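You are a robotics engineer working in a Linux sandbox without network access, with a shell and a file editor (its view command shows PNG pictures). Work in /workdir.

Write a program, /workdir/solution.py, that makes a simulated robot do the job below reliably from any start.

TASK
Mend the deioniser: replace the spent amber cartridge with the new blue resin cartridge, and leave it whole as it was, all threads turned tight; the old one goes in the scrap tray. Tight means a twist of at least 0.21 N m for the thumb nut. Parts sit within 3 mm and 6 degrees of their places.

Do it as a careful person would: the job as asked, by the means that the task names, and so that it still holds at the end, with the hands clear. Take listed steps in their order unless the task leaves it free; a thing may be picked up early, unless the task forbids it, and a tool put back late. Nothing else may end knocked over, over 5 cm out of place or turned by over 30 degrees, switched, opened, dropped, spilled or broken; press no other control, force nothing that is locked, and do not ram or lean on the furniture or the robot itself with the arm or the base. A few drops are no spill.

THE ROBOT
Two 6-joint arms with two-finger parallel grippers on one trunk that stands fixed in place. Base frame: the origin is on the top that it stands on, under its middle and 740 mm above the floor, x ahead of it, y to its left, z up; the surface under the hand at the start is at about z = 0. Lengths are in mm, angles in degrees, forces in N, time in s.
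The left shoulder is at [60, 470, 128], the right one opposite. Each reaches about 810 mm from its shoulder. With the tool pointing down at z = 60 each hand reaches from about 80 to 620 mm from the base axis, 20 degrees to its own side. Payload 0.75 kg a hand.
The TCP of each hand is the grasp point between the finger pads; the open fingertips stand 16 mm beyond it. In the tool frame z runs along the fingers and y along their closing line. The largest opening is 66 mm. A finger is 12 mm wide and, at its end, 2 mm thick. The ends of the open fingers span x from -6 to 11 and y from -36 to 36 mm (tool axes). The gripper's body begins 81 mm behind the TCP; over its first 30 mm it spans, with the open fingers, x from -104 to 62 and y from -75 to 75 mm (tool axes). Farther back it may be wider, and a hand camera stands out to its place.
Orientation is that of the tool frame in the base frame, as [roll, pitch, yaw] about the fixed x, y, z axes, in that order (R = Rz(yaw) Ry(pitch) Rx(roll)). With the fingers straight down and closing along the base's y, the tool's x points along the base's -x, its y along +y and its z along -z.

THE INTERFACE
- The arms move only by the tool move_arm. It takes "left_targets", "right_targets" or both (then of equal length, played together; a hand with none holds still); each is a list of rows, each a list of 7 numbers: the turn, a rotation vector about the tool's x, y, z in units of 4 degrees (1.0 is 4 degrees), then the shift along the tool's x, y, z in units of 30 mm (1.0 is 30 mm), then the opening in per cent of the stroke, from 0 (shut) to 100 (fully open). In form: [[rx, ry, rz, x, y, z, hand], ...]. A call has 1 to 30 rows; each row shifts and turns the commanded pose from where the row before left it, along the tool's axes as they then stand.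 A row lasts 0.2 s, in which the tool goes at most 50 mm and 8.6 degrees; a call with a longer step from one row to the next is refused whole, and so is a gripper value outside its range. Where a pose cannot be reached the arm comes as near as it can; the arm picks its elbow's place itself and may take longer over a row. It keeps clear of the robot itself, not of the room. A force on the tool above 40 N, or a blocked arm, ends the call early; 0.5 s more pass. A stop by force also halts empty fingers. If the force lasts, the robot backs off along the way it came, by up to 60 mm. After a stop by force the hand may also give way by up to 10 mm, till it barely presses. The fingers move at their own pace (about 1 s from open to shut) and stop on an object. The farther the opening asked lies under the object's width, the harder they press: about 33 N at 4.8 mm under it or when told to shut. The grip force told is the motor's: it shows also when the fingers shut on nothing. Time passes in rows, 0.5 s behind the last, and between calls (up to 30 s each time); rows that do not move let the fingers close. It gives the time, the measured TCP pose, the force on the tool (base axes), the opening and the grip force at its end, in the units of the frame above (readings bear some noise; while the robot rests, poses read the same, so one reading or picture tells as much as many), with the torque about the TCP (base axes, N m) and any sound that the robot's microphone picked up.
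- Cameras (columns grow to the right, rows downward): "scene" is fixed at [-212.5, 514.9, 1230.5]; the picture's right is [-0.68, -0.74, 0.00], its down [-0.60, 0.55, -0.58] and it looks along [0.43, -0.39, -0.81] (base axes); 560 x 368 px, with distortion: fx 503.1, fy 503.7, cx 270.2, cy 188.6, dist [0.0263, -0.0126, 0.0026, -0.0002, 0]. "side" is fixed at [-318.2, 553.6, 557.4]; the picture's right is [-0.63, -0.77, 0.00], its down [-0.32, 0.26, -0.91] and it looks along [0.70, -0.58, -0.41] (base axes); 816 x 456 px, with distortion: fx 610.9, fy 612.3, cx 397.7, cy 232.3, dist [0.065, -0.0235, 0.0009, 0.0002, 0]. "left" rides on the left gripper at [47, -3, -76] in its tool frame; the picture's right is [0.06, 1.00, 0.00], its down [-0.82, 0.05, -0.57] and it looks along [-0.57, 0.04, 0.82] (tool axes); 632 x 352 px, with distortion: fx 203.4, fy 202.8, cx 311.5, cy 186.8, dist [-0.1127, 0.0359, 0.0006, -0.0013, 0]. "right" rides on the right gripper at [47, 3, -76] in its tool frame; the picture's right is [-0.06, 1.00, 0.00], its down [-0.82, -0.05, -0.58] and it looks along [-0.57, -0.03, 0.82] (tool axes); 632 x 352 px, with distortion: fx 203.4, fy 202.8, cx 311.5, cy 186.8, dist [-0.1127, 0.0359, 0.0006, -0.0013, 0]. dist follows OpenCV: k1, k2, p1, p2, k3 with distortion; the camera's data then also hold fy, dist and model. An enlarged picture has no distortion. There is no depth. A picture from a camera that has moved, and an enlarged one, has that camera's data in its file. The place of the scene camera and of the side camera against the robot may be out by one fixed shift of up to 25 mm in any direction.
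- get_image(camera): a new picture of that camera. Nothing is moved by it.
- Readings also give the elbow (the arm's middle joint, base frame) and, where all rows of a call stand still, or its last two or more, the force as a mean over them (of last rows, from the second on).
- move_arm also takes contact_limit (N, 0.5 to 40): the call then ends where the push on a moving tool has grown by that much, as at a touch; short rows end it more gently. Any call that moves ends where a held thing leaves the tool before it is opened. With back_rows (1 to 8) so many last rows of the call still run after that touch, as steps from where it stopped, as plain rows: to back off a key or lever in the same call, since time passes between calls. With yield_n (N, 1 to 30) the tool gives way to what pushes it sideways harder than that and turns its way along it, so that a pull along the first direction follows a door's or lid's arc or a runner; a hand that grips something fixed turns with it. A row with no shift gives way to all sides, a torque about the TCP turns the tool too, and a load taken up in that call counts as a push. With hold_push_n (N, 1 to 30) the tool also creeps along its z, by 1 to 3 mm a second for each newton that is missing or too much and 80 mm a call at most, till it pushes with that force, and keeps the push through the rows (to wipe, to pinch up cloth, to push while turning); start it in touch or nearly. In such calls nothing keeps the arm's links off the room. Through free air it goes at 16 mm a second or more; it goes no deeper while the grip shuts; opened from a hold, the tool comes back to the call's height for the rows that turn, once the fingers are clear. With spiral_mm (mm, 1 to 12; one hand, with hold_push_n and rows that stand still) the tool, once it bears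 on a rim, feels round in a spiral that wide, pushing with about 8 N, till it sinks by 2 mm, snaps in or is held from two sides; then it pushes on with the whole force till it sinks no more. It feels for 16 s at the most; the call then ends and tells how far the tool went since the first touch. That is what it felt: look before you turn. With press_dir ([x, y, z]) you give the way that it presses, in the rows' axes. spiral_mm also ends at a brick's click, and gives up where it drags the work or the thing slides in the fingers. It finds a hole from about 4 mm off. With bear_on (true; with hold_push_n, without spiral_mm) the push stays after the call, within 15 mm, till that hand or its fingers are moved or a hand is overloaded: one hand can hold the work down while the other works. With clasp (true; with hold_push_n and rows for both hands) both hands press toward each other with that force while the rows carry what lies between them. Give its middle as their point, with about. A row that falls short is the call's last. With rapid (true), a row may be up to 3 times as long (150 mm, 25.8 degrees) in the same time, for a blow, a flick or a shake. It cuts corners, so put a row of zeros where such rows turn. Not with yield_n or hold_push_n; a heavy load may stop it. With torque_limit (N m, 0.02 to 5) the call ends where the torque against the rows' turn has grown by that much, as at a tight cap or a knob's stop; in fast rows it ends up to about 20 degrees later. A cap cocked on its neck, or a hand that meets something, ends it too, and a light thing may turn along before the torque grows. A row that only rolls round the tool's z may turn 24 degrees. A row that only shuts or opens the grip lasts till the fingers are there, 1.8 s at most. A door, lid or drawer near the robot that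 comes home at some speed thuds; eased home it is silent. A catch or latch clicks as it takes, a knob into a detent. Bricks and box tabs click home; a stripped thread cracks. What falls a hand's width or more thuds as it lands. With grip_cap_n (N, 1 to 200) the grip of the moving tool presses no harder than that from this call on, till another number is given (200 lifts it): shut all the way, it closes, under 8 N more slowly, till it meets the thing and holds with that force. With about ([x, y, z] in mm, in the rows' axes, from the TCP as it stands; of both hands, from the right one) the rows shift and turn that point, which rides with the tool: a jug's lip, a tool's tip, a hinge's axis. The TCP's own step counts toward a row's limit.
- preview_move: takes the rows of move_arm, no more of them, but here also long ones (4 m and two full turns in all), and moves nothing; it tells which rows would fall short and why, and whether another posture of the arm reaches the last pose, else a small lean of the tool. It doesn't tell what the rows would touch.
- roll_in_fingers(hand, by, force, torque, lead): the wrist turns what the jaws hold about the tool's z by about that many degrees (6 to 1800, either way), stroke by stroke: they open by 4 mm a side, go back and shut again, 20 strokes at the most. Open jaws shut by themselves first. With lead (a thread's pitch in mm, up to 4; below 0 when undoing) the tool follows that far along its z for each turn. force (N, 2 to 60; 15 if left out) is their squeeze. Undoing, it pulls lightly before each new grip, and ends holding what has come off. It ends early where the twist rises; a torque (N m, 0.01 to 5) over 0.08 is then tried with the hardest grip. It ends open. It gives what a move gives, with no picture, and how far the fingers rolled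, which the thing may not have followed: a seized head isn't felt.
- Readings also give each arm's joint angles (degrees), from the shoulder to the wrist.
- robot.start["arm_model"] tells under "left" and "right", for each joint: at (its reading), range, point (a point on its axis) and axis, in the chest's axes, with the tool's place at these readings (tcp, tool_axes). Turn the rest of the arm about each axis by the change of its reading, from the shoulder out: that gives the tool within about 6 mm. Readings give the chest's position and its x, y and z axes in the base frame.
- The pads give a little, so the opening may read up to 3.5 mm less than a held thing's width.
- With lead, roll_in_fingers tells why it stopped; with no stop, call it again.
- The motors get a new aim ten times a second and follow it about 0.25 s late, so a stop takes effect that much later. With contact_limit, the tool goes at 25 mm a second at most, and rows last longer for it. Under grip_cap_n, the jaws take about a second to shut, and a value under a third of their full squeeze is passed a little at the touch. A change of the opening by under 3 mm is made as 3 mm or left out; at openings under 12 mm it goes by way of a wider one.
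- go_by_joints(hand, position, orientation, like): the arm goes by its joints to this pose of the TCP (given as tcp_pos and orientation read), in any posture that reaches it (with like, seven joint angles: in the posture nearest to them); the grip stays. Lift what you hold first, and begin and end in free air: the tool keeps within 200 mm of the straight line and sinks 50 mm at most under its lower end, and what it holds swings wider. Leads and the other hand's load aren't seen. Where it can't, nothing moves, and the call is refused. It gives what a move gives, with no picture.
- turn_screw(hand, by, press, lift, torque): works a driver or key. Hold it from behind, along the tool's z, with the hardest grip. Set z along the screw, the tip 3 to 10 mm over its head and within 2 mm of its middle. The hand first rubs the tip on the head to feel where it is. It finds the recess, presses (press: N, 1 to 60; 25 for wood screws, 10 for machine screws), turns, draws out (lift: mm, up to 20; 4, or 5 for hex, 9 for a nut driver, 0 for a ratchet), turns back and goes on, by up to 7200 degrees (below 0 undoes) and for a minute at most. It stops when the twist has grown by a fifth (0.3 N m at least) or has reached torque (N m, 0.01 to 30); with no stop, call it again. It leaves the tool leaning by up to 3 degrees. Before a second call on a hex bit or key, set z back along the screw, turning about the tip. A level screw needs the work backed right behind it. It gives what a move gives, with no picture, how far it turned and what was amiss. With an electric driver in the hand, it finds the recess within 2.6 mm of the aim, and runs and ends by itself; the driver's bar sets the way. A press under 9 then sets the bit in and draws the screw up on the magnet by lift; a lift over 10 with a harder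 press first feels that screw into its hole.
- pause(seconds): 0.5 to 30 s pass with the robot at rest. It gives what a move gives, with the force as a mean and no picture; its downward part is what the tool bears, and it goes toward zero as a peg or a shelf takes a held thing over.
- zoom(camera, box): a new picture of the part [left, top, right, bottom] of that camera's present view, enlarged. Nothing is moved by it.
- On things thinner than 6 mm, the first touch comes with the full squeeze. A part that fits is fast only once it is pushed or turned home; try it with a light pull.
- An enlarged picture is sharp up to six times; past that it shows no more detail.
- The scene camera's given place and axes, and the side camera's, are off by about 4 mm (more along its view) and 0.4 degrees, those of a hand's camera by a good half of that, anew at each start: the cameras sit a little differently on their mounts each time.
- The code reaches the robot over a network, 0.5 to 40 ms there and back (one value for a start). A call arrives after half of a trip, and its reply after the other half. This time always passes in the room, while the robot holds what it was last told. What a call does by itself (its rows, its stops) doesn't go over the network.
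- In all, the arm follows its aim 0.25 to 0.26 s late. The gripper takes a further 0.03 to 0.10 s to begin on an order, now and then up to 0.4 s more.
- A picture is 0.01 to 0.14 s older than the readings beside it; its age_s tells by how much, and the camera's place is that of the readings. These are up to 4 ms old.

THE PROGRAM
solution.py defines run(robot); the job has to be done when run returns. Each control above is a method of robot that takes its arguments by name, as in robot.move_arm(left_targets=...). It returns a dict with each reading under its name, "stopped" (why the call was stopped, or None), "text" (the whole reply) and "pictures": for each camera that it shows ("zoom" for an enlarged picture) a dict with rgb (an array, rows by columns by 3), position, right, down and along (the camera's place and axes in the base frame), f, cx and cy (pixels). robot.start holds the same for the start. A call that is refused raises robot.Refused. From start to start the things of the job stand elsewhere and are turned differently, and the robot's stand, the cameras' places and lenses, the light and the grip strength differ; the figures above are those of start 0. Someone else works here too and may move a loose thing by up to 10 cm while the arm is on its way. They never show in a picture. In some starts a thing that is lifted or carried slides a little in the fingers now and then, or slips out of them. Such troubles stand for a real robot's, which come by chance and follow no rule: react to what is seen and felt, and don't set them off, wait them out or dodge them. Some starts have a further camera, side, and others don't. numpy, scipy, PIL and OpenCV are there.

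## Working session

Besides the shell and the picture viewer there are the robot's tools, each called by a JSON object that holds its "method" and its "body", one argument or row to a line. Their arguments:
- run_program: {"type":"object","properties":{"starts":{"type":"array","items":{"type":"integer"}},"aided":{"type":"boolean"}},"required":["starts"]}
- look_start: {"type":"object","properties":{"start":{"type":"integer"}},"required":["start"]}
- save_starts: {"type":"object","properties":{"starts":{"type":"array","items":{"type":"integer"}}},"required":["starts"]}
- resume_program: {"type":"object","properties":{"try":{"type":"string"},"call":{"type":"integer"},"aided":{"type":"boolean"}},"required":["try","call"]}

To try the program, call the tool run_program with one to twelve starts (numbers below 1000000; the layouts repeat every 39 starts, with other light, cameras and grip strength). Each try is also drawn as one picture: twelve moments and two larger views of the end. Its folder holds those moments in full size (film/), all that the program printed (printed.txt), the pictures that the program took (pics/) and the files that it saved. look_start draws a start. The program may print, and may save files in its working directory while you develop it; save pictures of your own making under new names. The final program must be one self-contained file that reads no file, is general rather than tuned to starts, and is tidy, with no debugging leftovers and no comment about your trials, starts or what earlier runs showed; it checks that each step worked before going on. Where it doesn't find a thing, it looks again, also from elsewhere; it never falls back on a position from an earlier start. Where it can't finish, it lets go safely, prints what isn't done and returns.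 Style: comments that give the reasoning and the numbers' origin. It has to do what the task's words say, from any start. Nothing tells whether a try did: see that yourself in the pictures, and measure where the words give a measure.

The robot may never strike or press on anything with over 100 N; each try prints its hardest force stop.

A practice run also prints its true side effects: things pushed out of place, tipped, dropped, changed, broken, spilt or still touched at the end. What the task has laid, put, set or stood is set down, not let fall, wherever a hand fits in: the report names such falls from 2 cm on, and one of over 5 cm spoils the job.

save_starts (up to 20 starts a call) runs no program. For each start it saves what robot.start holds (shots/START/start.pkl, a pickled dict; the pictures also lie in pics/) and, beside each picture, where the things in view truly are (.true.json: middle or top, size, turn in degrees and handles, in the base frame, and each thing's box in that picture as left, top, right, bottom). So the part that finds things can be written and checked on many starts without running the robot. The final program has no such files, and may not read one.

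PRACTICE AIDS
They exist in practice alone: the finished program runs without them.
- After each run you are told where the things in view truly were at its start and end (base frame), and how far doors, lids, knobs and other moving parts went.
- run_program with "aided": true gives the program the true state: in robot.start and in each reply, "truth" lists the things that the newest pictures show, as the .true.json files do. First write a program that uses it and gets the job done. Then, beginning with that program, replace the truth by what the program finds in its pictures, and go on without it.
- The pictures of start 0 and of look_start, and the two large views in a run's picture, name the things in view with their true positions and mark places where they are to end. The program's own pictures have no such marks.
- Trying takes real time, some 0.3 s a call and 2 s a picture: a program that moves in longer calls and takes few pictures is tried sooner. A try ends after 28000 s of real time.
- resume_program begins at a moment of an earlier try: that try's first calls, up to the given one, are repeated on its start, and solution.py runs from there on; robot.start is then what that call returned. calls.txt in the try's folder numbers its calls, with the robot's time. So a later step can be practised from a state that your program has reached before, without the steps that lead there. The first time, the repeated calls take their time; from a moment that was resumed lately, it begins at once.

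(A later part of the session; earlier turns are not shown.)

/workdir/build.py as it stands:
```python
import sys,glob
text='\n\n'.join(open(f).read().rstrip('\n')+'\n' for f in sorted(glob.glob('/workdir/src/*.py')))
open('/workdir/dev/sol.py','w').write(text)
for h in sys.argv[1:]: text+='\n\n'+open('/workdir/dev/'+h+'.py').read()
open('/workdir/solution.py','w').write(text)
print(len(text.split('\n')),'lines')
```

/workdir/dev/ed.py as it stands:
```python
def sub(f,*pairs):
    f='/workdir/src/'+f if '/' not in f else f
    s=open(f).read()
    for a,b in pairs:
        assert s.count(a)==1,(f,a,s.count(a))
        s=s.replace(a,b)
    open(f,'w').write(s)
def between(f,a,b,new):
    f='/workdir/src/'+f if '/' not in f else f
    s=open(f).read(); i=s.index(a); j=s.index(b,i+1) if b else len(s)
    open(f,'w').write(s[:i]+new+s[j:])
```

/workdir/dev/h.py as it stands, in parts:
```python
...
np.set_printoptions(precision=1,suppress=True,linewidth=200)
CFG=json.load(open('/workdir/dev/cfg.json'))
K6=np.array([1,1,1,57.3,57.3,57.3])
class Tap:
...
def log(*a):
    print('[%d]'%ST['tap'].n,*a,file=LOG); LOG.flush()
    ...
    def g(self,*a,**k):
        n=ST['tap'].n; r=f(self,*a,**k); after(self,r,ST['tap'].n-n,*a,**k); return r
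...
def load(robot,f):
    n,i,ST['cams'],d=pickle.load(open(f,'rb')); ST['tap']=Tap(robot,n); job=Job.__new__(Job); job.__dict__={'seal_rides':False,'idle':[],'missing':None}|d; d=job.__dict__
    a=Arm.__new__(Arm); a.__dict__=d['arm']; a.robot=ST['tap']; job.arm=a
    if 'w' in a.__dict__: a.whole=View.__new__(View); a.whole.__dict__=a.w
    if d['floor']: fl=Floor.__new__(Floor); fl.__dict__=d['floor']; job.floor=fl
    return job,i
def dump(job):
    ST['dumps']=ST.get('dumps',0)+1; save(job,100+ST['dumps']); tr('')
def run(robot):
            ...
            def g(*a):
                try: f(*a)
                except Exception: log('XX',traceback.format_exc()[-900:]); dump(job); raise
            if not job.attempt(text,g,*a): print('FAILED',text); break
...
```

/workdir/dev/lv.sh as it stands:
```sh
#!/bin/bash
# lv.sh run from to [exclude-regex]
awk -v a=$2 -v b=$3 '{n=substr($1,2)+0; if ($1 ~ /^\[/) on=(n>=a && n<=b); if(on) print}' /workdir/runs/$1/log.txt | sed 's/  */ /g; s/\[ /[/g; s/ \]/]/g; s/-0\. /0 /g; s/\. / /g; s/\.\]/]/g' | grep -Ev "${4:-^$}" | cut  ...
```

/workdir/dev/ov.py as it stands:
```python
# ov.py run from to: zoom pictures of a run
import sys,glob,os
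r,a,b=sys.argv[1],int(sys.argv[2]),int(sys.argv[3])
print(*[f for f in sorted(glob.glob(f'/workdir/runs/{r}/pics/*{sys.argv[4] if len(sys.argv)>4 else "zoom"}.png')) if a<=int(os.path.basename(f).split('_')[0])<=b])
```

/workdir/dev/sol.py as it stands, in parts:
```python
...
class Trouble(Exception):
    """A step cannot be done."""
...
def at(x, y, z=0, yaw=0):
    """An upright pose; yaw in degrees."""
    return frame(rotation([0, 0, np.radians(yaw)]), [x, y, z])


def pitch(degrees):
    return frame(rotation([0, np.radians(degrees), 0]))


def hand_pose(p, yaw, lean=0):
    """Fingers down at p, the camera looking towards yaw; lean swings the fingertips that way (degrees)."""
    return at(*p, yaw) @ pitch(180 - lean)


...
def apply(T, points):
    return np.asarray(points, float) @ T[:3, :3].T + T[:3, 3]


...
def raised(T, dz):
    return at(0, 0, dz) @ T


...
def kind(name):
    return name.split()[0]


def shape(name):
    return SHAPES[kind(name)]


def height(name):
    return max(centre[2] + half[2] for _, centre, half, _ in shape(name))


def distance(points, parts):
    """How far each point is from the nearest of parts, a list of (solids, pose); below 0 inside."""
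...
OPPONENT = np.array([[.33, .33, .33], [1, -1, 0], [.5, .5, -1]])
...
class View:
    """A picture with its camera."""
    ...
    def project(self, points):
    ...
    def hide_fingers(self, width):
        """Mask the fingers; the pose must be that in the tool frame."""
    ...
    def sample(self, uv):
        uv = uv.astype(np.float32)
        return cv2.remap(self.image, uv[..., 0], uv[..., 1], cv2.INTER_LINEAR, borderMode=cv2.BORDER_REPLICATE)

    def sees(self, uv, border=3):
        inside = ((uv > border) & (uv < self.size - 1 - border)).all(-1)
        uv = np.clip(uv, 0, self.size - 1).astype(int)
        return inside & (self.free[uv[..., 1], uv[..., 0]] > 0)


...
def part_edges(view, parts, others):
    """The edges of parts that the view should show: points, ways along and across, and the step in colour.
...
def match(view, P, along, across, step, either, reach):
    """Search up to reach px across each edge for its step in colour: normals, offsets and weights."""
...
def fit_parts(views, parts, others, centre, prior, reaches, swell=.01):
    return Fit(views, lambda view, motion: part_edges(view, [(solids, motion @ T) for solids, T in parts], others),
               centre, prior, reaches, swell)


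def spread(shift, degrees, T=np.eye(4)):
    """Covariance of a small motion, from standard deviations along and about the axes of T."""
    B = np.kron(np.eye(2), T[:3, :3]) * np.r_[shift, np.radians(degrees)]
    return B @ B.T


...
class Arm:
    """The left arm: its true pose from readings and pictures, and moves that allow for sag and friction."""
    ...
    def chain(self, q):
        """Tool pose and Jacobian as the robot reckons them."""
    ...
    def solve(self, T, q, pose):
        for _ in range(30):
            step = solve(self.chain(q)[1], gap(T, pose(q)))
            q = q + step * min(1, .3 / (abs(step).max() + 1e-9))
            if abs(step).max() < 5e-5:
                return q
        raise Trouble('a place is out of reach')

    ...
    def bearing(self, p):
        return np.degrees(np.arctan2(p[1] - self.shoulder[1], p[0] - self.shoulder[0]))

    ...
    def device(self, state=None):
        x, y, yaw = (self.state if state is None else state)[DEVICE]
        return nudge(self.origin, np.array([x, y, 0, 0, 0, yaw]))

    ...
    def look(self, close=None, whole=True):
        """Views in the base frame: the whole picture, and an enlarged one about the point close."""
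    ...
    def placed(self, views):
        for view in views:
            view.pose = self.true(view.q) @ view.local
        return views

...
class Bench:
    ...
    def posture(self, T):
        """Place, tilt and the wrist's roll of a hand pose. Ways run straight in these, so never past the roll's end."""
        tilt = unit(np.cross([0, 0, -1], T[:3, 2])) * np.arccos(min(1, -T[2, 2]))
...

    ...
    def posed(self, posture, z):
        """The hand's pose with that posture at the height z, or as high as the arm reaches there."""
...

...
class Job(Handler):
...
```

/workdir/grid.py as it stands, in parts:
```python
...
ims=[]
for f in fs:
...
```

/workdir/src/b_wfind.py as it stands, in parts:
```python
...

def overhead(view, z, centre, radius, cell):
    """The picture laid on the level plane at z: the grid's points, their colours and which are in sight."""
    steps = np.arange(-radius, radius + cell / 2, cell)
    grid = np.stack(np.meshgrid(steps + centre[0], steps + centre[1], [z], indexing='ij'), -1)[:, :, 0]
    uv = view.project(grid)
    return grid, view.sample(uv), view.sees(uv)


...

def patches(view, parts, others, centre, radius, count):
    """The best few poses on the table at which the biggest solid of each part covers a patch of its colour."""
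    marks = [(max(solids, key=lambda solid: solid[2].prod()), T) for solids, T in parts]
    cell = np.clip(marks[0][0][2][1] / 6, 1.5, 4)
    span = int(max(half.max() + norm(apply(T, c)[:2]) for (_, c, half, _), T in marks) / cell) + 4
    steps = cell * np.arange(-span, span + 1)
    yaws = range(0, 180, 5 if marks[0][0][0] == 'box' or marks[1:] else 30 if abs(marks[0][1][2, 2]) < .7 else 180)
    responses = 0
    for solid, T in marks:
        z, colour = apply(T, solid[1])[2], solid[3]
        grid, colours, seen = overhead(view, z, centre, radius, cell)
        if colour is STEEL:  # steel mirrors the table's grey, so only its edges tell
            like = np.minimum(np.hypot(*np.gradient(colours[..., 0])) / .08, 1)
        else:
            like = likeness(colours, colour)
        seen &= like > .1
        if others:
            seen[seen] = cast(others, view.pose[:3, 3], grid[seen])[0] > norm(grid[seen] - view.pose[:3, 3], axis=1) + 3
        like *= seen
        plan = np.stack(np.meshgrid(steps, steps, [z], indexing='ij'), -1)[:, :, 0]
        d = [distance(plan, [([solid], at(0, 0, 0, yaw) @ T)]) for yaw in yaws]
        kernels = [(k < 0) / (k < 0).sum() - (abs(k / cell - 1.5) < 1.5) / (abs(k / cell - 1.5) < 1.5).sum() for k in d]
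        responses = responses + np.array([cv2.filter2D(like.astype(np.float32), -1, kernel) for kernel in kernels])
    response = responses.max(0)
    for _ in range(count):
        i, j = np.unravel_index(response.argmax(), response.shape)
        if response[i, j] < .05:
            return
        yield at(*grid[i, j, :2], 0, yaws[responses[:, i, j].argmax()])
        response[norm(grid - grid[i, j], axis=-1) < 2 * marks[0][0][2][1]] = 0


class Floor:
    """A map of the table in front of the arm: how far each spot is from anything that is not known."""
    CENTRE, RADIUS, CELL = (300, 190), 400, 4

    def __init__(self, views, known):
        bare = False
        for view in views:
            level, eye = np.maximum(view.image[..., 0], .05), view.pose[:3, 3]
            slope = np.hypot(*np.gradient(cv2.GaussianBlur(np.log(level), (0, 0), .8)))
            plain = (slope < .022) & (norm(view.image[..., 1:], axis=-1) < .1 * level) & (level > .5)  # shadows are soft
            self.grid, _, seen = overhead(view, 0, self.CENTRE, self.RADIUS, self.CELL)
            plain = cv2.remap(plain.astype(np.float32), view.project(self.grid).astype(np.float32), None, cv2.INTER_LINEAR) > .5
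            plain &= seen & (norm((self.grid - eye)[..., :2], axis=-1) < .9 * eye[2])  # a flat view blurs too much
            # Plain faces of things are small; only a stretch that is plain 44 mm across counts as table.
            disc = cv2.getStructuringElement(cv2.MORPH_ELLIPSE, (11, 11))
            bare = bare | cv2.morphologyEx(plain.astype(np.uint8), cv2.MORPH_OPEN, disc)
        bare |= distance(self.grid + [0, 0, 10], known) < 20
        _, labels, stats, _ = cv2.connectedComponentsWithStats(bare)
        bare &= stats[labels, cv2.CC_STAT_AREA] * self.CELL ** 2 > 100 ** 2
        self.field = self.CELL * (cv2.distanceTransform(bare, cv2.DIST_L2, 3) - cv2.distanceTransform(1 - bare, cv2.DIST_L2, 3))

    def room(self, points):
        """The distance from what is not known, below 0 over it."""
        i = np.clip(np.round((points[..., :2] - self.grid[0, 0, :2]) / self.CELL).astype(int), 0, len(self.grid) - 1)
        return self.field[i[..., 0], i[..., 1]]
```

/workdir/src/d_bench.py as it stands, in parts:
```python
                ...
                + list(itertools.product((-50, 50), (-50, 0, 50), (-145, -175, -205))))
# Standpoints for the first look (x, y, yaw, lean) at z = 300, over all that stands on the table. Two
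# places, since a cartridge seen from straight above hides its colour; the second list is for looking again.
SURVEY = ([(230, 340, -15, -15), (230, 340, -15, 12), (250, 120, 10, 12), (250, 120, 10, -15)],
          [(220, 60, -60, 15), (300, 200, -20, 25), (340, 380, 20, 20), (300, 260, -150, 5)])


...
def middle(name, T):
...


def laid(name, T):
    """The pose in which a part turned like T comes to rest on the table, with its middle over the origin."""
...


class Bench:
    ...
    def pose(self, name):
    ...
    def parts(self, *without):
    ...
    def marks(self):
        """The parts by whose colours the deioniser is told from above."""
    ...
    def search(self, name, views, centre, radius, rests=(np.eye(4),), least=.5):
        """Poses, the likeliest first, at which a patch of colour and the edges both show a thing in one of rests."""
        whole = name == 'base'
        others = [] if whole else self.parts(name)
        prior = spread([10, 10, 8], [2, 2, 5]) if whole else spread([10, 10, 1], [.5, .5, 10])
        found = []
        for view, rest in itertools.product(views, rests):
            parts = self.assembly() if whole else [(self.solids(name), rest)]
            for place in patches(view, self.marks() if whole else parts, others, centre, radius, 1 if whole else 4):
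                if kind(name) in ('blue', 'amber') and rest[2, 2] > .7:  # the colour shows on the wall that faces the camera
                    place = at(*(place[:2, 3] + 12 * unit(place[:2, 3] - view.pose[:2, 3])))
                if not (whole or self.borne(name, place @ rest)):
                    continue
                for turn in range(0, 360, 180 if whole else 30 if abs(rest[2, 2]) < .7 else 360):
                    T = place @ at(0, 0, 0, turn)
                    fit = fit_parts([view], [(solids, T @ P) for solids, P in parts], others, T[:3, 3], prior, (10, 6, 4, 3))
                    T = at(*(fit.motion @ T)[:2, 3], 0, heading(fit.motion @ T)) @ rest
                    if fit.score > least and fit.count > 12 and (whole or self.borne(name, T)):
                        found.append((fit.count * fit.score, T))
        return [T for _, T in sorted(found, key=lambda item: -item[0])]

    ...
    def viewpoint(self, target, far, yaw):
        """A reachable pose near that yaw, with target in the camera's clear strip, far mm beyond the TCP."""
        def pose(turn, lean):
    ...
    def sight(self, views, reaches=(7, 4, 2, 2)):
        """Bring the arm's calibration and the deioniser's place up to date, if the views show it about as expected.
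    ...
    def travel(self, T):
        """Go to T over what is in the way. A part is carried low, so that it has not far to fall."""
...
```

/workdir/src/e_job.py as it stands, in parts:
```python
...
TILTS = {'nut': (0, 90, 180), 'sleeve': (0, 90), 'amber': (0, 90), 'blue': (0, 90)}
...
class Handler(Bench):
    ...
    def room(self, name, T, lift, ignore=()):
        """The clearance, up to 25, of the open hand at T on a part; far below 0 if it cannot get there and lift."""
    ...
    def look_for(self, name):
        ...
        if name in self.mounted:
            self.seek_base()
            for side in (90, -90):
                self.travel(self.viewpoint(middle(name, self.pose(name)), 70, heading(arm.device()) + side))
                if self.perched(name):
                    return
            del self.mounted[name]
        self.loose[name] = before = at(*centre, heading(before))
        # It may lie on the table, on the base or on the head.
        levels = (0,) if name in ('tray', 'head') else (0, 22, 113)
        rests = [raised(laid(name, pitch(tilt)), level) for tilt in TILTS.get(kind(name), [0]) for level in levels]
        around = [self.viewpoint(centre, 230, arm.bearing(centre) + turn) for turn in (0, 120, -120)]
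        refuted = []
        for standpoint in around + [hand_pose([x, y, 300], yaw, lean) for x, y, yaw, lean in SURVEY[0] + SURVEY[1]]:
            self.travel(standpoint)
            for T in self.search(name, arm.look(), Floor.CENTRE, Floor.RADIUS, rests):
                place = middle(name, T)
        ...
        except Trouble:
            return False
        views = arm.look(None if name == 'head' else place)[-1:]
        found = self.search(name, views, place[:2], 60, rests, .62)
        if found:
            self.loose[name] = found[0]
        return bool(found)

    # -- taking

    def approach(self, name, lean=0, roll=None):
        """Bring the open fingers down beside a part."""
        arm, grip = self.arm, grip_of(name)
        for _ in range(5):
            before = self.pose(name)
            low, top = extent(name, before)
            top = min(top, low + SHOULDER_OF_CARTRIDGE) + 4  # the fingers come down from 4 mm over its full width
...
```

```bash
cd /workdir; cp -r src dev/bak/src_046; cat > dev/e1.py <<'EOF'
import sys; sys.path.insert(0,'/workdir/dev')
from ed import *
sub('b_wfind.py',
('''def overhead(view, z, centre, radius, cell):
    """The picture laid on the level plane at z: the grid's points, their colours and which are in sight."""
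    steps = np.arange(-radius, radius + cell / 2, cell)
    grid = np.stack(np.meshgrid(steps + centre[0], steps + centre[1], [z], indexing='ij'), -1)[:, :, 0]
    uv = view.project(grid)
    return grid, view.sample(uv), view.sees(uv)
''','''def level_grid(centre, z, radius, cell):
    steps = cell * np.arange(-int(radius / cell), int(radius / cell) + 1)
    return np.stack(np.meshgrid(steps + centre[0], steps + centre[1], [z], indexing='ij'), -1)[:, :, 0]
'''),
('''def patches(view, parts, others, centre, radius, count):
    """The best few poses on the table at which the biggest solid of each part covers a patch of its colour."""
''','''def patches(view, parts, others, centre, radius, count, floor=None):
    """The best few poses on the table at which the biggest solid of each part covers a patch of its colour.

    With a map of the floor, places deep in the table's clutter are left out.
    """
'''),
('''    span = int(max(half.max() + norm(apply(T, c)[:2]) for (_, c, half, _), T in marks) / cell) + 4
    steps = cell * np.arange(-span, span + 1)
''','''    span = max(half.max() + norm(apply(T, c)[:2]) for (_, c, half, _), T in marks) + 4 * cell
'''),
('''        grid, colours, seen = overhead(view, z, centre, radius, cell)
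''','''        grid, plan = level_grid(centre, z, radius, cell), level_grid((0, 0), z, span, cell)
        uv = view.project(grid)
        colours, seen = view.sample(uv), view.sees(uv)
'''),
('''        plan = np.stack(np.meshgrid(steps, steps, [z], indexing='ij'), -1)[:, :, 0]
''',''),
('''    response = responses.max(0)
''','''    response, half_width = responses.max(0), marks[0][0][2][1]
    if floor:
        response[floor.room(grid) < -10 - 2 * half_width] = 0
'''),
('''< 2 * marks[0][0][2][1]] = 0''','''< 2 * half_width] = 0'''),
)
between('b_wfind.py','class Floor:','    def room(self, points):','''class Floor:
    """A map of the table around the arm: how far each spot is from anything that is not known."""
    CENTRE, RADIUS, CELL = (300, 210), 460, 4

    def __init__(self, views, known):
        self.grid = level_grid(self.CENTRE, 0, self.RADIUS, self.CELL)
        self.bare = distance(self.grid + [0, 0, 10], known) < 20
        self.add(views)

    def add(self, views):
        for view in views:
            level, eye, uv = np.maximum(view.image[..., 0], .05), view.pose[:3, 3], view.project(self.grid)
            slope = np.hypot(*np.gradient(cv2.GaussianBlur(np.log(level), (0, 0), .8)))
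            plain = (slope < .022) & (norm(view.image[..., 1:], axis=-1) < .1 * level) & (level > .5)  # shadows are soft
            plain = cv2.remap(plain.astype(np.float32), uv.astype(np.float32), None, cv2.INTER_LINEAR) > .5
            plain &= view.sees(uv) & (norm((self.grid - eye)[..., :2], axis=-1) < .9 * eye[2])  # a flat view blurs too much
            # Plain faces of things are small; only a stretch that is plain 44 mm across counts as table.
            disc = cv2.getStructuringElement(cv2.MORPH_ELLIPSE, (11, 11))
            self.bare |= cv2.morphologyEx(plain.astype(np.uint8), cv2.MORPH_OPEN, disc) > 0
        _, labels, stats, _ = cv2.connectedComponentsWithStats(self.bare.astype(np.uint8))
        bare = (self.bare & (stats[labels, cv2.CC_STAT_AREA] * self.CELL ** 2 > 100 ** 2)).astype(np.uint8)
        self.field = self.CELL * (cv2.distanceTransform(bare, cv2.DIST_L2, 3) - cv2.distanceTransform(1 - bare, cv2.DIST_L2, 3))

''')
sub('d_bench.py',
('''# Standpoints for the first look (x, y, yaw, lean) at z = 300, over all that stands on the table. Two
# places, since a cartridge seen from straight above hides its colour; the second list is for looking again.
SURVEY = ([(230, 340, -15, -15), (230, 340, -15, 12), (250, 120, 10, 12), (250, 120, 10, -15)],
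          [(220, 60, -60, 15), (300, 200, -20, 25), (340, 380, 20, 20), (300, 260, -150, 5)])
''','''# Standpoints (x, y, yaw, lean) at z = 300, over all that stands on the table. The first list shows the
# table ahead, from two places, since a cartridge seen from straight above hides its colour. The second
# is for looking again; it adds the rest of what the arm can reach.
SURVEY = ([(230, 340, -15, -15), (230, 340, -15, 12), (250, 120, 10, 12), (250, 120, 10, -15)],
          [(420, 440, 30, 15), (240, 560, -90, 0), (180, 140, -120, 0), (0, 140, 0, 0), (300, 200, -20, 25)])
'''),
('''others, centre, radius, 1 if whole else 4):''','''others, centre, radius, *[(4, self.floor), (1, None)][whole]):'''),
)
between('e_job.py','        # It may lie on the table, on the base or on the head.','    # -- taking','''        on_table = [laid(name, pitch(tilt)) for tilt in TILTS.get(kind(name), [0])]
        # A small thing can also lie on the base or on the head.
        on_top = [raised(T, level) for T in on_table for level in (22, 113) if name not in ('tray', 'head')]
        around = [self.viewpoint(centre, 230, arm.bearing(centre) + turn) for turn in (0, 120, -120)]
        refuted = []
        for standpoint in around + [hand_pose([x, y, 300], yaw, lean) for x, y, yaw, lean in SURVEY[0] + SURVEY[1]]:
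            self.travel(standpoint)
            views = arm.look()
            self.floor.add(views)
            eye = views[0].pose[:3, 3]
            found = self.search(name, views, eye[:2], eye[2], on_table) + self.search(name, views, arm.device()[:2, 3], 130, on_top)
            for T in [T for T in found if all(norm(middle(name, T) - place) > 25 for place in refuted)][:2]:
                self.loose[name] = T
                if name == 'tray' or self.identify(name, on_table + on_top):
                    if name == 'head' and self.pose(name)[:3, 0] @ before[:3, 0] < 0:  # its ends look alike
                        self.loose[name] = self.pose(name) @ at(0, 0, 0, 180)
                    return
                self.loose[name] = before
                refuted.append(middle(name, T))
        raise Trouble(f'the {name} was not found again')

    def identify(self, name, rests):
        """Look from near by whether a part is where a far look suggests, and how it lies.

        A likeness in a picture or on another thing is at another height, so it shifts between two views.
        """
        arm = self.arm
        for turn, shift in ((0, 50), (120, 10)):
            place = middle(name, self.pose(name))
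            try:
                self.travel(self.viewpoint(place, 160 if name == 'head' else 90 + height(name) / 2, arm.bearing(place) + turn))
            except Trouble:
                return False
            found = self.search(name, arm.look(None if name == 'head' else place)[-1:], place[:2], 60, rests, .62)
            if not found or norm(middle(name, found[0]) - place) > shift:
                return False
            self.loose[name] = found[0]
        return True

''')
sub('/workdir/dev/h.py',("fl.__dict__=d['floor']; job.floor=fl","fl.__dict__=d['floor']; job.floor=fl\n    if job.floor and 'bare' not in fl.__dict__:\n        g=level_grid(Floor.CENTRE,0,Floor.RADIUS,4); fl.bare=(fl.room(g)>0)&(abs(g[...,:2]-[300,190])<400).all(-1); fl.grid=g; fl.add([])"),
("traceback.format_exc()[-900:]","' '.join(re.findall(r'in (\\w+)\\n',traceback.format_exc()))+' '+traceback.format_exc().split('\\n')[-2]"))
EOF
python dev/e1.py; grep -n "overhead" src/*.py; python build.py h; cat dev/cfg.json
```

```text
1857 lines
{"draw":0,"resume":"044_start72/step03.pkl","last":11,"drop":[["sleeve 1",3,3],["sleeve 2",4,7],["head",5,4],["seal",6,3],["amber",7,6],["blue",8,6]]}
```

```bash
cd /workdir; python - <<'EOF'
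import sys; sys.path.insert(0,'/workdir/dev')
from ed import *
sub('d_bench.py',
('''        others = [] if whole else self.parts(name)
''','''        others, count, floor = ([], 1, None) if whole else (self.parts(name), 4, self.floor)
'''),
('''*[(4, self.floor), (1, None)][whole]):''','''count, floor):'''))
EOF
python build.py h; python -c "import ast;ast.parse(open('/workdir/solution.py').read())"
```

```text
1857 lines
```

{"method": "resume_program", "body": {
  "try": "044_start72",
  "call": 214,
  "aided": true
}}

```text
start 72: the program ran to its end; ended at 537 s after 114 calls; force stops 0; side effects: none; picture: runs/047_start72/film.png
truly, at the start (base frame, mm): deioniser base middle [316.0, 161.0, 67.0], turned -91.0 degrees; carbon cartridge middle [316.0, 219.0, 64.0], turned -91.0 degrees; blue resin cartridge middle [211.0, 44.0, 42.0], turned -170.0 degrees; fine filter cartridge middle [315.0, 103.0, 64.0], turned -91.0 degrees; deioniser head middle [316.0, 161.0, 105.0], turned -91.0 degrees; pressure sleeve middle [317.0, 261.0, 118.0], turned -91.0 degrees; pressure sleeve middle [315.0, 61.0, 118.0], turned -91.0 degrees; thumb nut middle [317.0, 261.0, 131.0], turned -91.0 degrees; thumb nut middle [315.0, 61.0, 131.0], turned -91.0 degrees; spent amber cartridge middle [316.0, 161.0, 64.0], turned -91.0 degrees; spent tray top [182.0, -98.0, 4.0], turned -83.0 degrees; sonde body middle [340.0, -480.0, 38.0], turned -90.0 degrees; leaflet middle [531.0, 181.0, 133.0], turned -92.0 degrees; sealing ring middle [215.0, -480.0, 16.0], turned -90.0 degrees; battery middle [248.0, -355.0, 30.0], turned -90.0 degrees; battery middle [202.0, -355.0, 30.0], turned -90.0 degrees
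truly, at the end (base frame, mm): deioniser base middle [312.0, 161.0, 67.0], turned -92.0 degrees; carbon cartridge middle [315.0, 219.0, 64.0], turned -92.0 degrees; blue resin cartridge middle [211.0, 44.0, 42.0], turned -170.0 degrees; fine filter cartridge middle [310.0, 103.0, 64.0], turned -92.0 degrees; deioniser head middle [312.0, 161.0, 105.0], turned -92.0 degrees; pressure sleeve middle [296.0, 378.0, 5.0], turned 124.0 degrees; pressure sleeve middle [308.0, 61.0, 118.0], turned -92.0 degrees; thumb nut middle [364.0, 362.0, 8.0], turned 147.0 degrees; thumb nut middle [82.0, 199.0, 8.0], turned 119.0 degrees; spent amber cartridge middle [312.0, 161.0, 64.0], turned -92.0 degrees; spent tray top [182.0, -98.0, 4.0], turned -83.0 degrees; sonde body middle [340.0, -480.0, 38.0], turned -90.0 degrees; battery middle [248.0, -355.0, 30.0], turned -90.0 degrees; sealing ring middle [215.0, -480.0, 16.0], turned -90.0 degrees; battery middle [202.0, -355.0, 30.0], turned -90.0 degrees; seal rest middle [215.0, -480.0, 7.0], turned -90.0 degrees
Trying to take off the sleeve 1: dropped on purpose.
Trying to take off the sleeve 1: the sleeve 1 was not found again.
Trying to take off the sleeve 1: a place is out of reach.
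Trying to take off the sleeve 1: a place is out of reach.
Trying to take off the sleeve 1: a place is out of reach.
Trying to take off the sleeve 1: a place is out of reach.
FAILED take off the sleeve 1
real 158 s cpu 64
```

```bash
cd /workdir; dev/lv.sh 047_start72 226 330 "settle|plunge|TRUTH" | head -70; python dev/ov.py 047_start72 236 262 | head -30
```

```text
[227] ex sleeve 1 [0.1 0.4 0 0 0 -0] sc 0.93/95 
[229] ex sleeve 1 [0 0 0.6 -0.4 0 0] sc 0.79/99 
[229] hold sleeve 1 [3.2 -0.1 19] [-0.7 0.1] True
[230] !! None ['heard: thud']
[231] grip 0 None w 0.6 0.1 dev [-161.3 -6.1 116.8]
[231] DROPPED at [315.3 318.2 97.8]
[231] XX g take_off park set_down g travel follow_ <run_path>.Trouble: dropped on purpose
[234] grip 0 None w 0.6 0.1 dev [-161.3 -6.1 116.7]
[237] travel [262.3 349.8 222] roll 0 r 235 err [0.5 -0.7 1.1 0 0.2 -0]
[238] search sleeve 1 [(array([404.1, 541.6]), -120)]
[238] search sleeve 1 [(array([297.6, 127.6]), 0), (array([321 , 247.1]), 150)]
[239] travel [378.6 523.4 101.7] roll 21 r 323 err [1.5 2.1 2.9 0.8 -0.5 -0.2]
[241] search sleeve 1 []
[242] travel [314.5 256.5 222] roll 129 r 332 err [-1.7 -2.2 -2.6 -0.5 0.8 -0.2]
[243] search sleeve 1 [(array([559.7, 425.5]), -179), (array([550.8, 425]), 0)]
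[243] search sleeve 1 [(array([315.7, 276.3]), -119)]
[244] travel [528 427.9 101.7] roll 0 r 469 err [-0.5 1.5 -2.6 0.5 -0.2 -0.1]
[246] search sleeve 1 []
[247] travel [524 427.5 96.8] roll 0 r 465 err [-0.3 1.1 1.6 0.6 0.2 -0.2]
[249] search sleeve 1 []
[250] travel [369.1 348.3 222] roll -129 r 332 err [-1.5 -0.6 2.1 0.2 -0.2 -0.6]
[251] search sleeve 1 [(array([184.8, 542.3]), -61)]
[251] search sleeve 1 [(array([313.9, 242.7]), 60), (array([331 , 180.3]), 60)]
[253] travel [195.5 512.4 101.7] roll 90 r 141 err [-0.7 1.1 1.1 0.3 0 0.5]
[255] search sleeve 1 []
[256] travel [230 340 300] roll 22 r 214 err [0.3 -0.6 1.3 -0.7 0.1 -0.1]
[257] search sleeve 1 [(array([302.5, 374]), 0), (array([194.8, -35.9]), 0)]
[257] search sleeve 1 [(array([339 , 257.1]), 150)]
[258] travel [295.8 376.7 100.4] roll 0 r 253 err [0.2 2.5 -1.5 0.3 -0.1 0.6]
[260] search sleeve 1 []
[261] travel [197.8 -29 105.3] roll 0 r 517 err [-0.4 -1.3 -3.2 0.1 0.4 0.4]
[263] search sleeve 1 []
[264] travel [230 340 300] roll 22 r 214 err [1 1.9 0.1 0.3 -0.2 0.3]
[265] search sleeve 1 [(array([394 , 534.3]), 0), (array([305.7, 535.6]), 0)]
[265] search sleeve 1 []
[266] travel [283.7 520.2 96.8] roll 22 r 229 err [0 2.4 2.4 1 -0.6 -0.4]
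[268] search sleeve 1 []
[269] travel [435.9 354.9 105.3] roll 0 r 393 err [-0.4 -1 -1.7 -0.2 0.3 -0.2]
[271] search sleeve 1 []
[272] travel [250 120 300] roll 71 r 398 err [-2.2 -2.1 -2.2 -0.2 0.7 -0]
[273] search sleeve 1 [(array([314.8, 39.4]), -124), (array([297.2, 377.8]), 0)]
[273] search sleeve 1 [(array([338.4, 265.7]), -151)]
[274] travel [309.8 22.7 104.7] roll -39 r 512 err [0.1 1.2 -1.5 0.2 0 -0.1]
[276] search sleeve 1 []
[277] travel [312 314.3 96.8] roll -21 r 296 err [2.2 1 1.8 0.3 -0.4 -0]
[279] search sleeve 1 []
[280] travel [250 120 300] roll 71 r 398 err [-2 -0.7 0.3 -0.1 0.4 -0.3]
[281] search sleeve 1 [(array([28.7, 365.8]), 0), (array([160.2, 421.9]), 0)]
[281] search sleeve 1 []
[282] travel [30.6 333.5 95.1] roll 15 r 139 err [-1.5 -0.3 1.8 -0.2 0.7 0.3]
[284] search sleeve 1 [(array([2.8, 370]), 46)]
[285] !! None ["left hand out of reach, approached as far as the arm can: row 4 (row 4: the arm would meet the robot's body; short by 2.0 mm and 4.0 degrees)"]
[285] travel [31.3 353.2 100] roll 64 r 120 err [-3.3 14.2 0.9 0.4 1.8 34.4]
[287] search sleeve 1 [(array([26.6, 357.3]), 85), (array([45.2, 357.1]), 90)]
[288] travel [189.3 407.9 95.1] roll 0 r 143 err [4.1 105.2 -1.9 3.5 -1.3 13.5]
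[290] search sleeve 1 [(array([174.7, 429.9]), 179)]
[291] travel [171.1 422.9 105.3] roll 122 r 120 err [-2.3 88.7 -14.6 10 2.3 15.2]
[293] search sleeve 1 [(array([174.9, 487.5]), -180), (array([155.3, 487.1]), 0)]
[294] travel [420 440 300] roll 34 r 361 err [47.9 80.1 -40.6 3.5 0.5 4.5]
[295] search sleeve 1 [(array([364.5, 534.8]), 0), (array([277.9, 534.3]), 0)]
[295] search sleeve 1 []
[296] travel [341.6 520.6 96.8] roll 21 r 286 err [6.6 41.4 10 1.4 0.5 -4]
[298] search sleeve 1 []
[299] travel [256.2 518.3 96.8] roll 22 r 202 err [-14.1 56.6 23.3 -1.1 -0.5 14]
[301] search sleeve 1 []
[302] travel [240 560 300] roll -116 r 201 err [22.9 68.5 -0.4 3.5 8.8 9.2]
[303] search sleeve 1 [(array([422.1, 532]), 90), (array([374.5, 531.9]), 89)]
[303] search sleeve 1 [(array([287.8, 106.4]), 90), (array([291.9, 168]), 90)]
[304] travel [265.6 178.5 123.7] roll 42 r 356 err [-140.8 -98.9 -15.1 -5.3 -6.2 -10.8]
[306] search sleeve 1 []
/workdir/runs/047_start72/pics/255_zoom.png
```

```bash
cd /workdir; ls runs/047_start72/pics | head -60 | tr '\n' ' '; grep -n "^28[4-8]" runs/047_start72/calls.txt | cut -c1-600; cat dev/ov.py
```

```text
254_left.json 254_left.png 255_zoom.json 255_zoom.png 265_zoom.json 265_zoom.png 267_zoom.json 267_zoom.png 270_scene.json 270_scene.png 276_left.json 276_left.png 278_left.json 278_left.png 279_zoom.json 279_zoom.png 282_left.json 282_left.png 284_left.json 284_left.png 285_zoom.json 285_zoom.png 287_left.json 287_left.png 288_zoom.json 288_zoom.png 290_left.json 290_left.png 294_left.json 294_left.png 295_zoom.json 295_zoom.png 297_left.json 297_left.png 299_left.json 299_left.png 300_zoom.json 300_zoom.png 303_left.json 303_left.png 304_zoom.json 304_zoom.png 306_left.json 306_left.png 308_left.json 308_left.png 309_zoom.json 309_zoom.png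 311_left.json 311_left.png 312_zoom.json 312_zoom.png 315_left.json 315_left.png 317_left.json 317_left.png 318_zoom.json 318_zoom.png 320_left.json 320_left.png 284:284 444.5 s zoom
285:285 447.4 s move_arm
286:286 447.5 s get_image
287:287 447.5 s zoom
288:288 451.7 s move_arm
# ov.py run from to: zoom pictures of a run
import sys,glob,os
r,a,b=sys.argv[1],int(sys.argv[2]),int(sys.argv[3])
print(*[f for f in sorted(glob.glob(f'/workdir/runs/{r}/pics/*{sys.argv[4] if len(sys.argv)>4 else "zoom"}.png')) if a<=int(os.path.basename(f).split('_')[0])<=b])
```

```bash
cd /workdir; P=runs/047_start72/pics; python grid.py v/g.png 2 632 $P/276_left.png $P/282_left.png $P/290_left.png $P/297_left.png $P/299_left.png $P/300_zoom.png; head -3 runs/047_start72/calls.txt
```

```text
1 1.5 s move_arm
2 1.5 s get_image
3 1.6 s zoom
```

View /workdir/v/g.png

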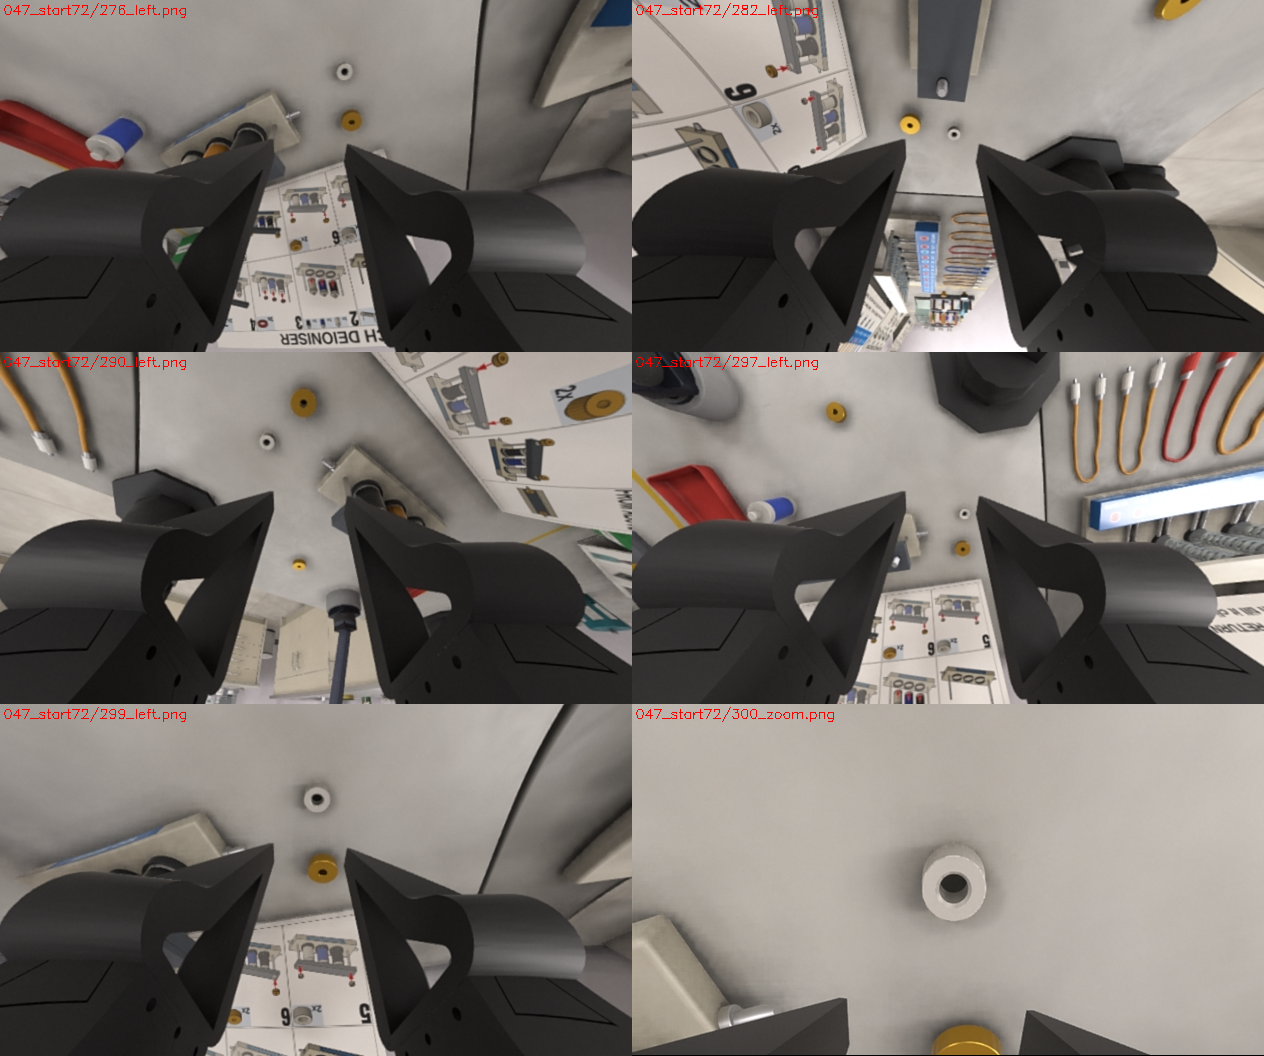

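```bash
cd /workdir; cat > dev/pv.py <<'EOF'
import pickle,sys,glob,time,json,os,numpy as np
sys.path.insert(0,'/workdir/dev'); from sol import *
np.set_printoptions(precision=0,suppress=True,linewidth=200)
def load(f):
    n,i,c,d=pickle.load(open(f,'rb')); j=Job.__new__(Job); j.__dict__=d; a=Arm.__new__(Arm); a.__dict__=d['arm']; j.arm=a
    fl=Floor.__new__(Floor); fl.__dict__=d['floor']; j.floor=fl
    if 'bare' not in fl.__dict__:
        g=level_grid(Floor.CENTRE,0,Floor.RADIUS,4); fl.bare=(fl.room(g)>0)&(abs(g[...,:2]-[300,190])<400).all(-1); fl.grid=g; fl.add([])
    return j
def pic(f):
    p=json.load(open(f[:-3]+'json')); p['rgb']=cv2.imread(f)[...,::-1]; return p
def views(j,run,a,b,width=38):
    arm=j.arm; out={}; whole=None
    for f in sorted(glob.glob(f'/workdir/runs/{run}/pics/*.png')):
        n=int(os.path.basename(f).split('_')[0])
        if not a<=n<=b or 'scene' in f or 'side' in f: continue
        if 'left' in f:
            v=whole=View(pic(f)); read=v.pose@inv(inv(arm.mount)@arm.w['local'])
            P=j.posture(read); q=arm.q.copy()
            for t in np.linspace(0,1,12)[1:]:
                c=j.posture(arm.chain(arm.q)[0])*(1-t)+P*t; q=arm.solve(j.posed(c,c[2]) if t<1 else read,q,lambda q:arm.chain(q)[0])
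        elif whole is None: continue
        else: v=View(pic(f),whole.grey); v.zoom=v.f[0]/whole.f[0]
        v.pose=v.local=arm.mount@inv(read)@v.pose; v.q=q; v.width=width; v.hide_fingers(width); arm.placed([v]); out[n]=v
    return out
EOF
cat > dev/t10.py <<'EOF'
from pv import *
j=load('/workdir/runs/047_start72/step101.pkl'); j.held=None; name='sleeve 1'; j.loose[name]=at(300,300)
V=views(j,'047_start72',276,330)
for n,v in V.items():
    eye=v.pose[:3,3]
    if not v.sees(v.project(np.array([296,378,5.]))): continue
    for rest in [laid(name,pitch(t)) for t in (0,90)]:
        c,r=(eye[:2],eye[2]) if v.zoom==1 else ((296,378),60)
        P=list(patches(v,[(shape(name),rest)],j.parts(name),c,r,4,j.floor))
        print(n,round(v.zoom,1),int(eye[2]),[p[:2,3].round().tolist() for p in P])
    T=at(296,378); f=fit_parts([v],[(shape(name),T)],j.parts(name),T[:3,3],spread([10, 10, 1], [.5, .5, 10]),(10,6,4,3)); print('   fit',(f.motion@T)[:3,3],'%.2f'%f.score,f.count)
EOF
cd dev; python t10.py
```

```text
276 1 284 [[311.0, 536.0], [324.0, 289.0], [392.0, 536.0], [422.0, 536.0]]
276 1 284 [[311.0, 534.0], [404.0, 534.0], [376.0, 534.0], [330.0, 536.0]]
   fit [295. 377.  -0.] 0.47 16
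282 1 287 [[555.0, 429.0], [297.0, 379.0], [102.0, 210.0], [148.0, 406.0]]
282 1 287 [[552.0, 426.0], [101.0, 210.0], [532.0, 393.0], [151.0, 401.0]]
   fit [297. 375.  -0.] 0.69 22
290 1 283 [[297.0, 536.0], [199.0, 537.0], [241.0, 537.0], [220.0, 537.0]]
290 1 283 [[298.0, 534.0], [264.0, 534.0], [244.0, 536.0], [225.0, 534.0]]
   fit [299. 377.  -0.] 0.73 24
297 1 383 [[322.0, 537.0], [240.0, 537.0], [302.0, 374.0], [281.0, 536.0]]
297 1 383 [[549.0, 397.0], [511.0, 394.0], [490.0, 392.0], [320.0, 536.0]]
   fit [295. 375.  -0.] 0.92 22
299 1 166 [[305.0, 535.0], [346.0, 535.0], [324.0, 535.0], [403.0, 535.0]]
299 1 166 [[370.0, 532.0], [303.0, 532.0], [401.0, 532.0], [346.0, 532.0]]
   fit [295. 379.  -0.] 0.46 19
300 2.4 165 [[355.0, 355.0], [309.0, 383.0], [355.0, 375.0], [291.0, 368.0]]
300 2.4 165 [[347.0, 358.0], [355.0, 376.0], [306.0, 388.0], [288.0, 371.0]]
   fit [295. 378.  -0.] 0.47 45
306 1 363 [[230.0, 537.0], [329.0, 536.0], [306.0, 537.0], [352.0, 536.0]]
306 1 363 [[230.0, 534.0], [331.0, -10.0], [442.0, 312.0], [321.0, 291.0]]
   fit [295. 378.   0.] 0.81 21
315 1 365 [[327.0, 297.0], [313.0, 28.0], [152.0, 408.0], [297.0, 381.0]]
315 1 365 [[312.0, 34.0], [322.0, 294.0], [150.0, 400.0], [349.0, 353.0]]
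   fit [296. 377.  -0.] 0.69 18
326 1 176 [[118.0, 371.0], [171.0, 440.0], [78.0, 362.0], [29.0, 362.0]]
326 1 176 [[167.0, 438.0], [73.0, 365.0], [33.0, 365.0], [53.0, 365.0]]
   fit [296. 376.  -0.] 0.50 17
```

```bash
cd /workdir/dev; cat >> pv.py <<'EOF'
def draw(view,parts,others=[],half=70,k=3):
    im=np.clip(view.image@inv(OPPONENT).T*view.grey,0,255).astype(np.uint8)[...,::-1].copy()
    c=view.project(parts[0][1][:3,3]); M=np.array([[k,0,-k*(c[0]-half)],[0,k,-k*(c[1]-half)]])
    im=cv2.warpAffine(im,M,(2*half*k,2*half*k),flags=cv2.INTER_CUBIC)
    P,*rest=part_edges(view,parts,others)
    if len(P):
        n,o,w=match(view,P,*rest,round(2*view.zoom))
        for p,kk,x in zip(view.project(P),w,o): cv2.circle(im,tuple(np.round(M@np.r_[p,1]).astype(int).tolist()),2,(0,255,0) if kk>0 and abs(x)<1.1*view.zoom else (0,0,255),-1,cv2.LINE_AA)
    return im
EOF
cat > t10.py <<'EOF'
from pv import *
j=load('/workdir/runs/047_start72/step101.pkl'); j.held=None; name='sleeve 1'; j.loose[name]=at(300,300)
V=views(j,'047_start72',276,330); ims=[]
for n in (276,299,300):
    v=V[n]
    T=at(296,378); f=fit_parts([v],[(shape(name),T)],j.parts(name),T[:3,3],spread([10, 10, 1], [.5, .5, 10]),(10,6,4,3)); print('   fit',(f.motion@T)[:3,3],'%.2f'%f.score,f.count)
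    ims.append(draw(v,[(shape(name),f.motion@T)],[],*((70,3) if v.zoom>1 else (30,7))))
cv2.imwrite('/workdir/v/g.png',np.hstack(ims))
EOF
python t10.py; grep -h "ex sleeve" /workdir/runs/044_start*/log.txt | grep -o "sc [0-9./]*" | tr '\n' ' '
```

```text
   fit [295. 377.  -0.] 0.47 16
   fit [295. 379.  -0.] 0.46 19
   fit [295. 378.  -0.] 0.47 45
sc 0.99/133 sc 0.87/92 sc 0.78/100 sc 0.66/89 sc 0.97/126 sc 0.97/109 sc 0.74/96 sc 0.78/108 sc 0.74/135 sc 0.77/103 sc 0.70/92 sc 0.70/129 sc 0.96/148 sc 0.76/136 sc 0.78/104 sc 0.77/103 sc 0.66/121 sc 0.99/160 sc 0.98/130 sc 0.88/90 sc 0.66/79 sc 0.88/112 sc 0.98/121 sc 0.78/83 sc 0.75/96 sc 0.77/104 sc 0.74/125 sc 0.82/107 sc 0.80/105 sc 0.79/143 sc 0.97/143 sc 0.78/135 sc 0.72/92 sc 0.72/90 sc 0.58/102 sc 0.99/147 sc 0.99/131 sc 0.86/84 sc 0.81/100 sc 0.86/113 sc 0.98/123 sc 0.91/89 sc 0.80/99 sc 0.85/111 sc 0.72/126 sc 0.68/89 sc 0.65/85 sc 0.74/133 sc 0.99/149 sc 0.75/130 sc 0.88/118 sc 0.94/126 sc 0.78/145 sc 0.97/151 sc 1.00/136 sc 0.89/95 sc 0.77/100 sc 0.68/94 sc 0.99/138 sc 0.94/109 sc 0.73/102 sc 0.78/115 sc 0.75/135 sc 0.88/128 sc 0.84/122 sc 0.87/173 sc 0.99/163 sc 0.76/140 sc 0.93/130 sc 0.91/126 sc 0.73/140 sc 0.96/157 
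```

View /workdir/v/g.png

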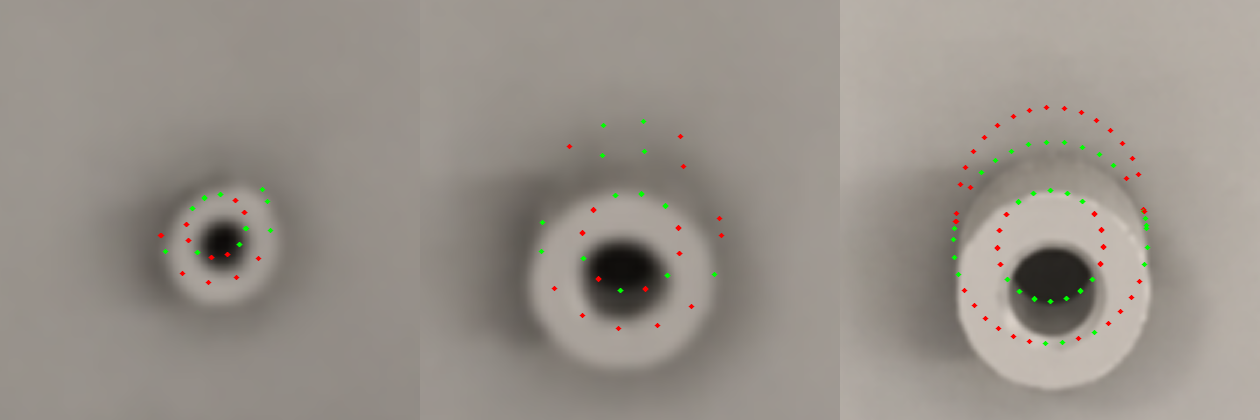

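```bash
cd /workdir; grep -h '!!' runs/0[34]*/log.txt | sed 's/^\[[0-9]*\] //; s/[0-9.]\+/N/g' | cut -c1-200 | sort | uniq -c | sort -rn | head -20
```

```text
      6 !! None ['left hand out of reach, approached as far as the arm can: row N (row N: the arm is stretched; short by N mm and N degrees)']
      4 !! None ['heard: thud']
      3 !! stopped in row N (left hand): the held thing left the tool; the commanded pose is now the measured one ['stopped in row N (left hand): the held thing left the tool; the commanded pose is now the me
      1 !! stopped in row N (left hand): the torque grew by the amount asked; the commanded pose is now the measured one []
      1 !! stopped in row N (left hand): the held thing left the tool; the commanded pose is now the measured one ['heard: thud, thud, thud', 'stopped in row N (left hand): the held thing left the tool; the c
      1 !! stopped in row N (left hand): the force on the tool passed its limit at N N (the readings are from after the stop); the commanded pose is now the measured one []
      1 !! None ["left hand out of reach, approached as far as the arm can: row N (row N: the arm would meet the robot's body; short by N mm and N degrees)"]
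```

```bash
cd /workdir; grep -A2 'stretched' runs/0[34]*/log.txt | cut -c1-260 | head -30
```

```text
runs/047_start72/log.txt:[320] !! None ['left hand out of reach, approached as far as the arm can: row 6 (row 6: the arm is stretched; short by 4.0 mm and 0.0 degrees)']
runs/047_start72/log.txt-[320]  travel [412.  -26.9 101.7] roll 41 r 609 err [  57.4  -47.5 -207.7    0.1   -1.2    0.5]
runs/047_start72/log.txt-[322]   search sleeve 1 [(array([457.4, -24.9]), -92)]
runs/047_start72/log.txt:[323] !! None ['left hand out of reach, approached as far as the arm can: row 1 (row 1: the arm is stretched; short by 12.0 mm and 1.0 degrees)']
runs/047_start72/log.txt:[324] !! None ['left hand out of reach, approached as far as the arm can: row 1 (row 1: the arm is stretched; short by 37.0 mm and 2.0 degrees)']
runs/047_start72/log.txt:[326] !! None ['left hand out of reach, approached as far as the arm can: row 1 (row 1: the arm is stretched; short by 21.0 mm and 1.0 degrees)']
runs/047_start72/log.txt:[327] !! None ['left hand out of reach, approached as far as the arm can: row 1 (row 1: the arm is stretched; short by 22.0 mm and 2.0 degrees)']
runs/047_start72/log.txt:[328] !! None ['left hand out of reach, approached as far as the arm can: row 1 (row 1: the arm is stretched; short by 22.0 mm and 2.0 degrees)']
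```

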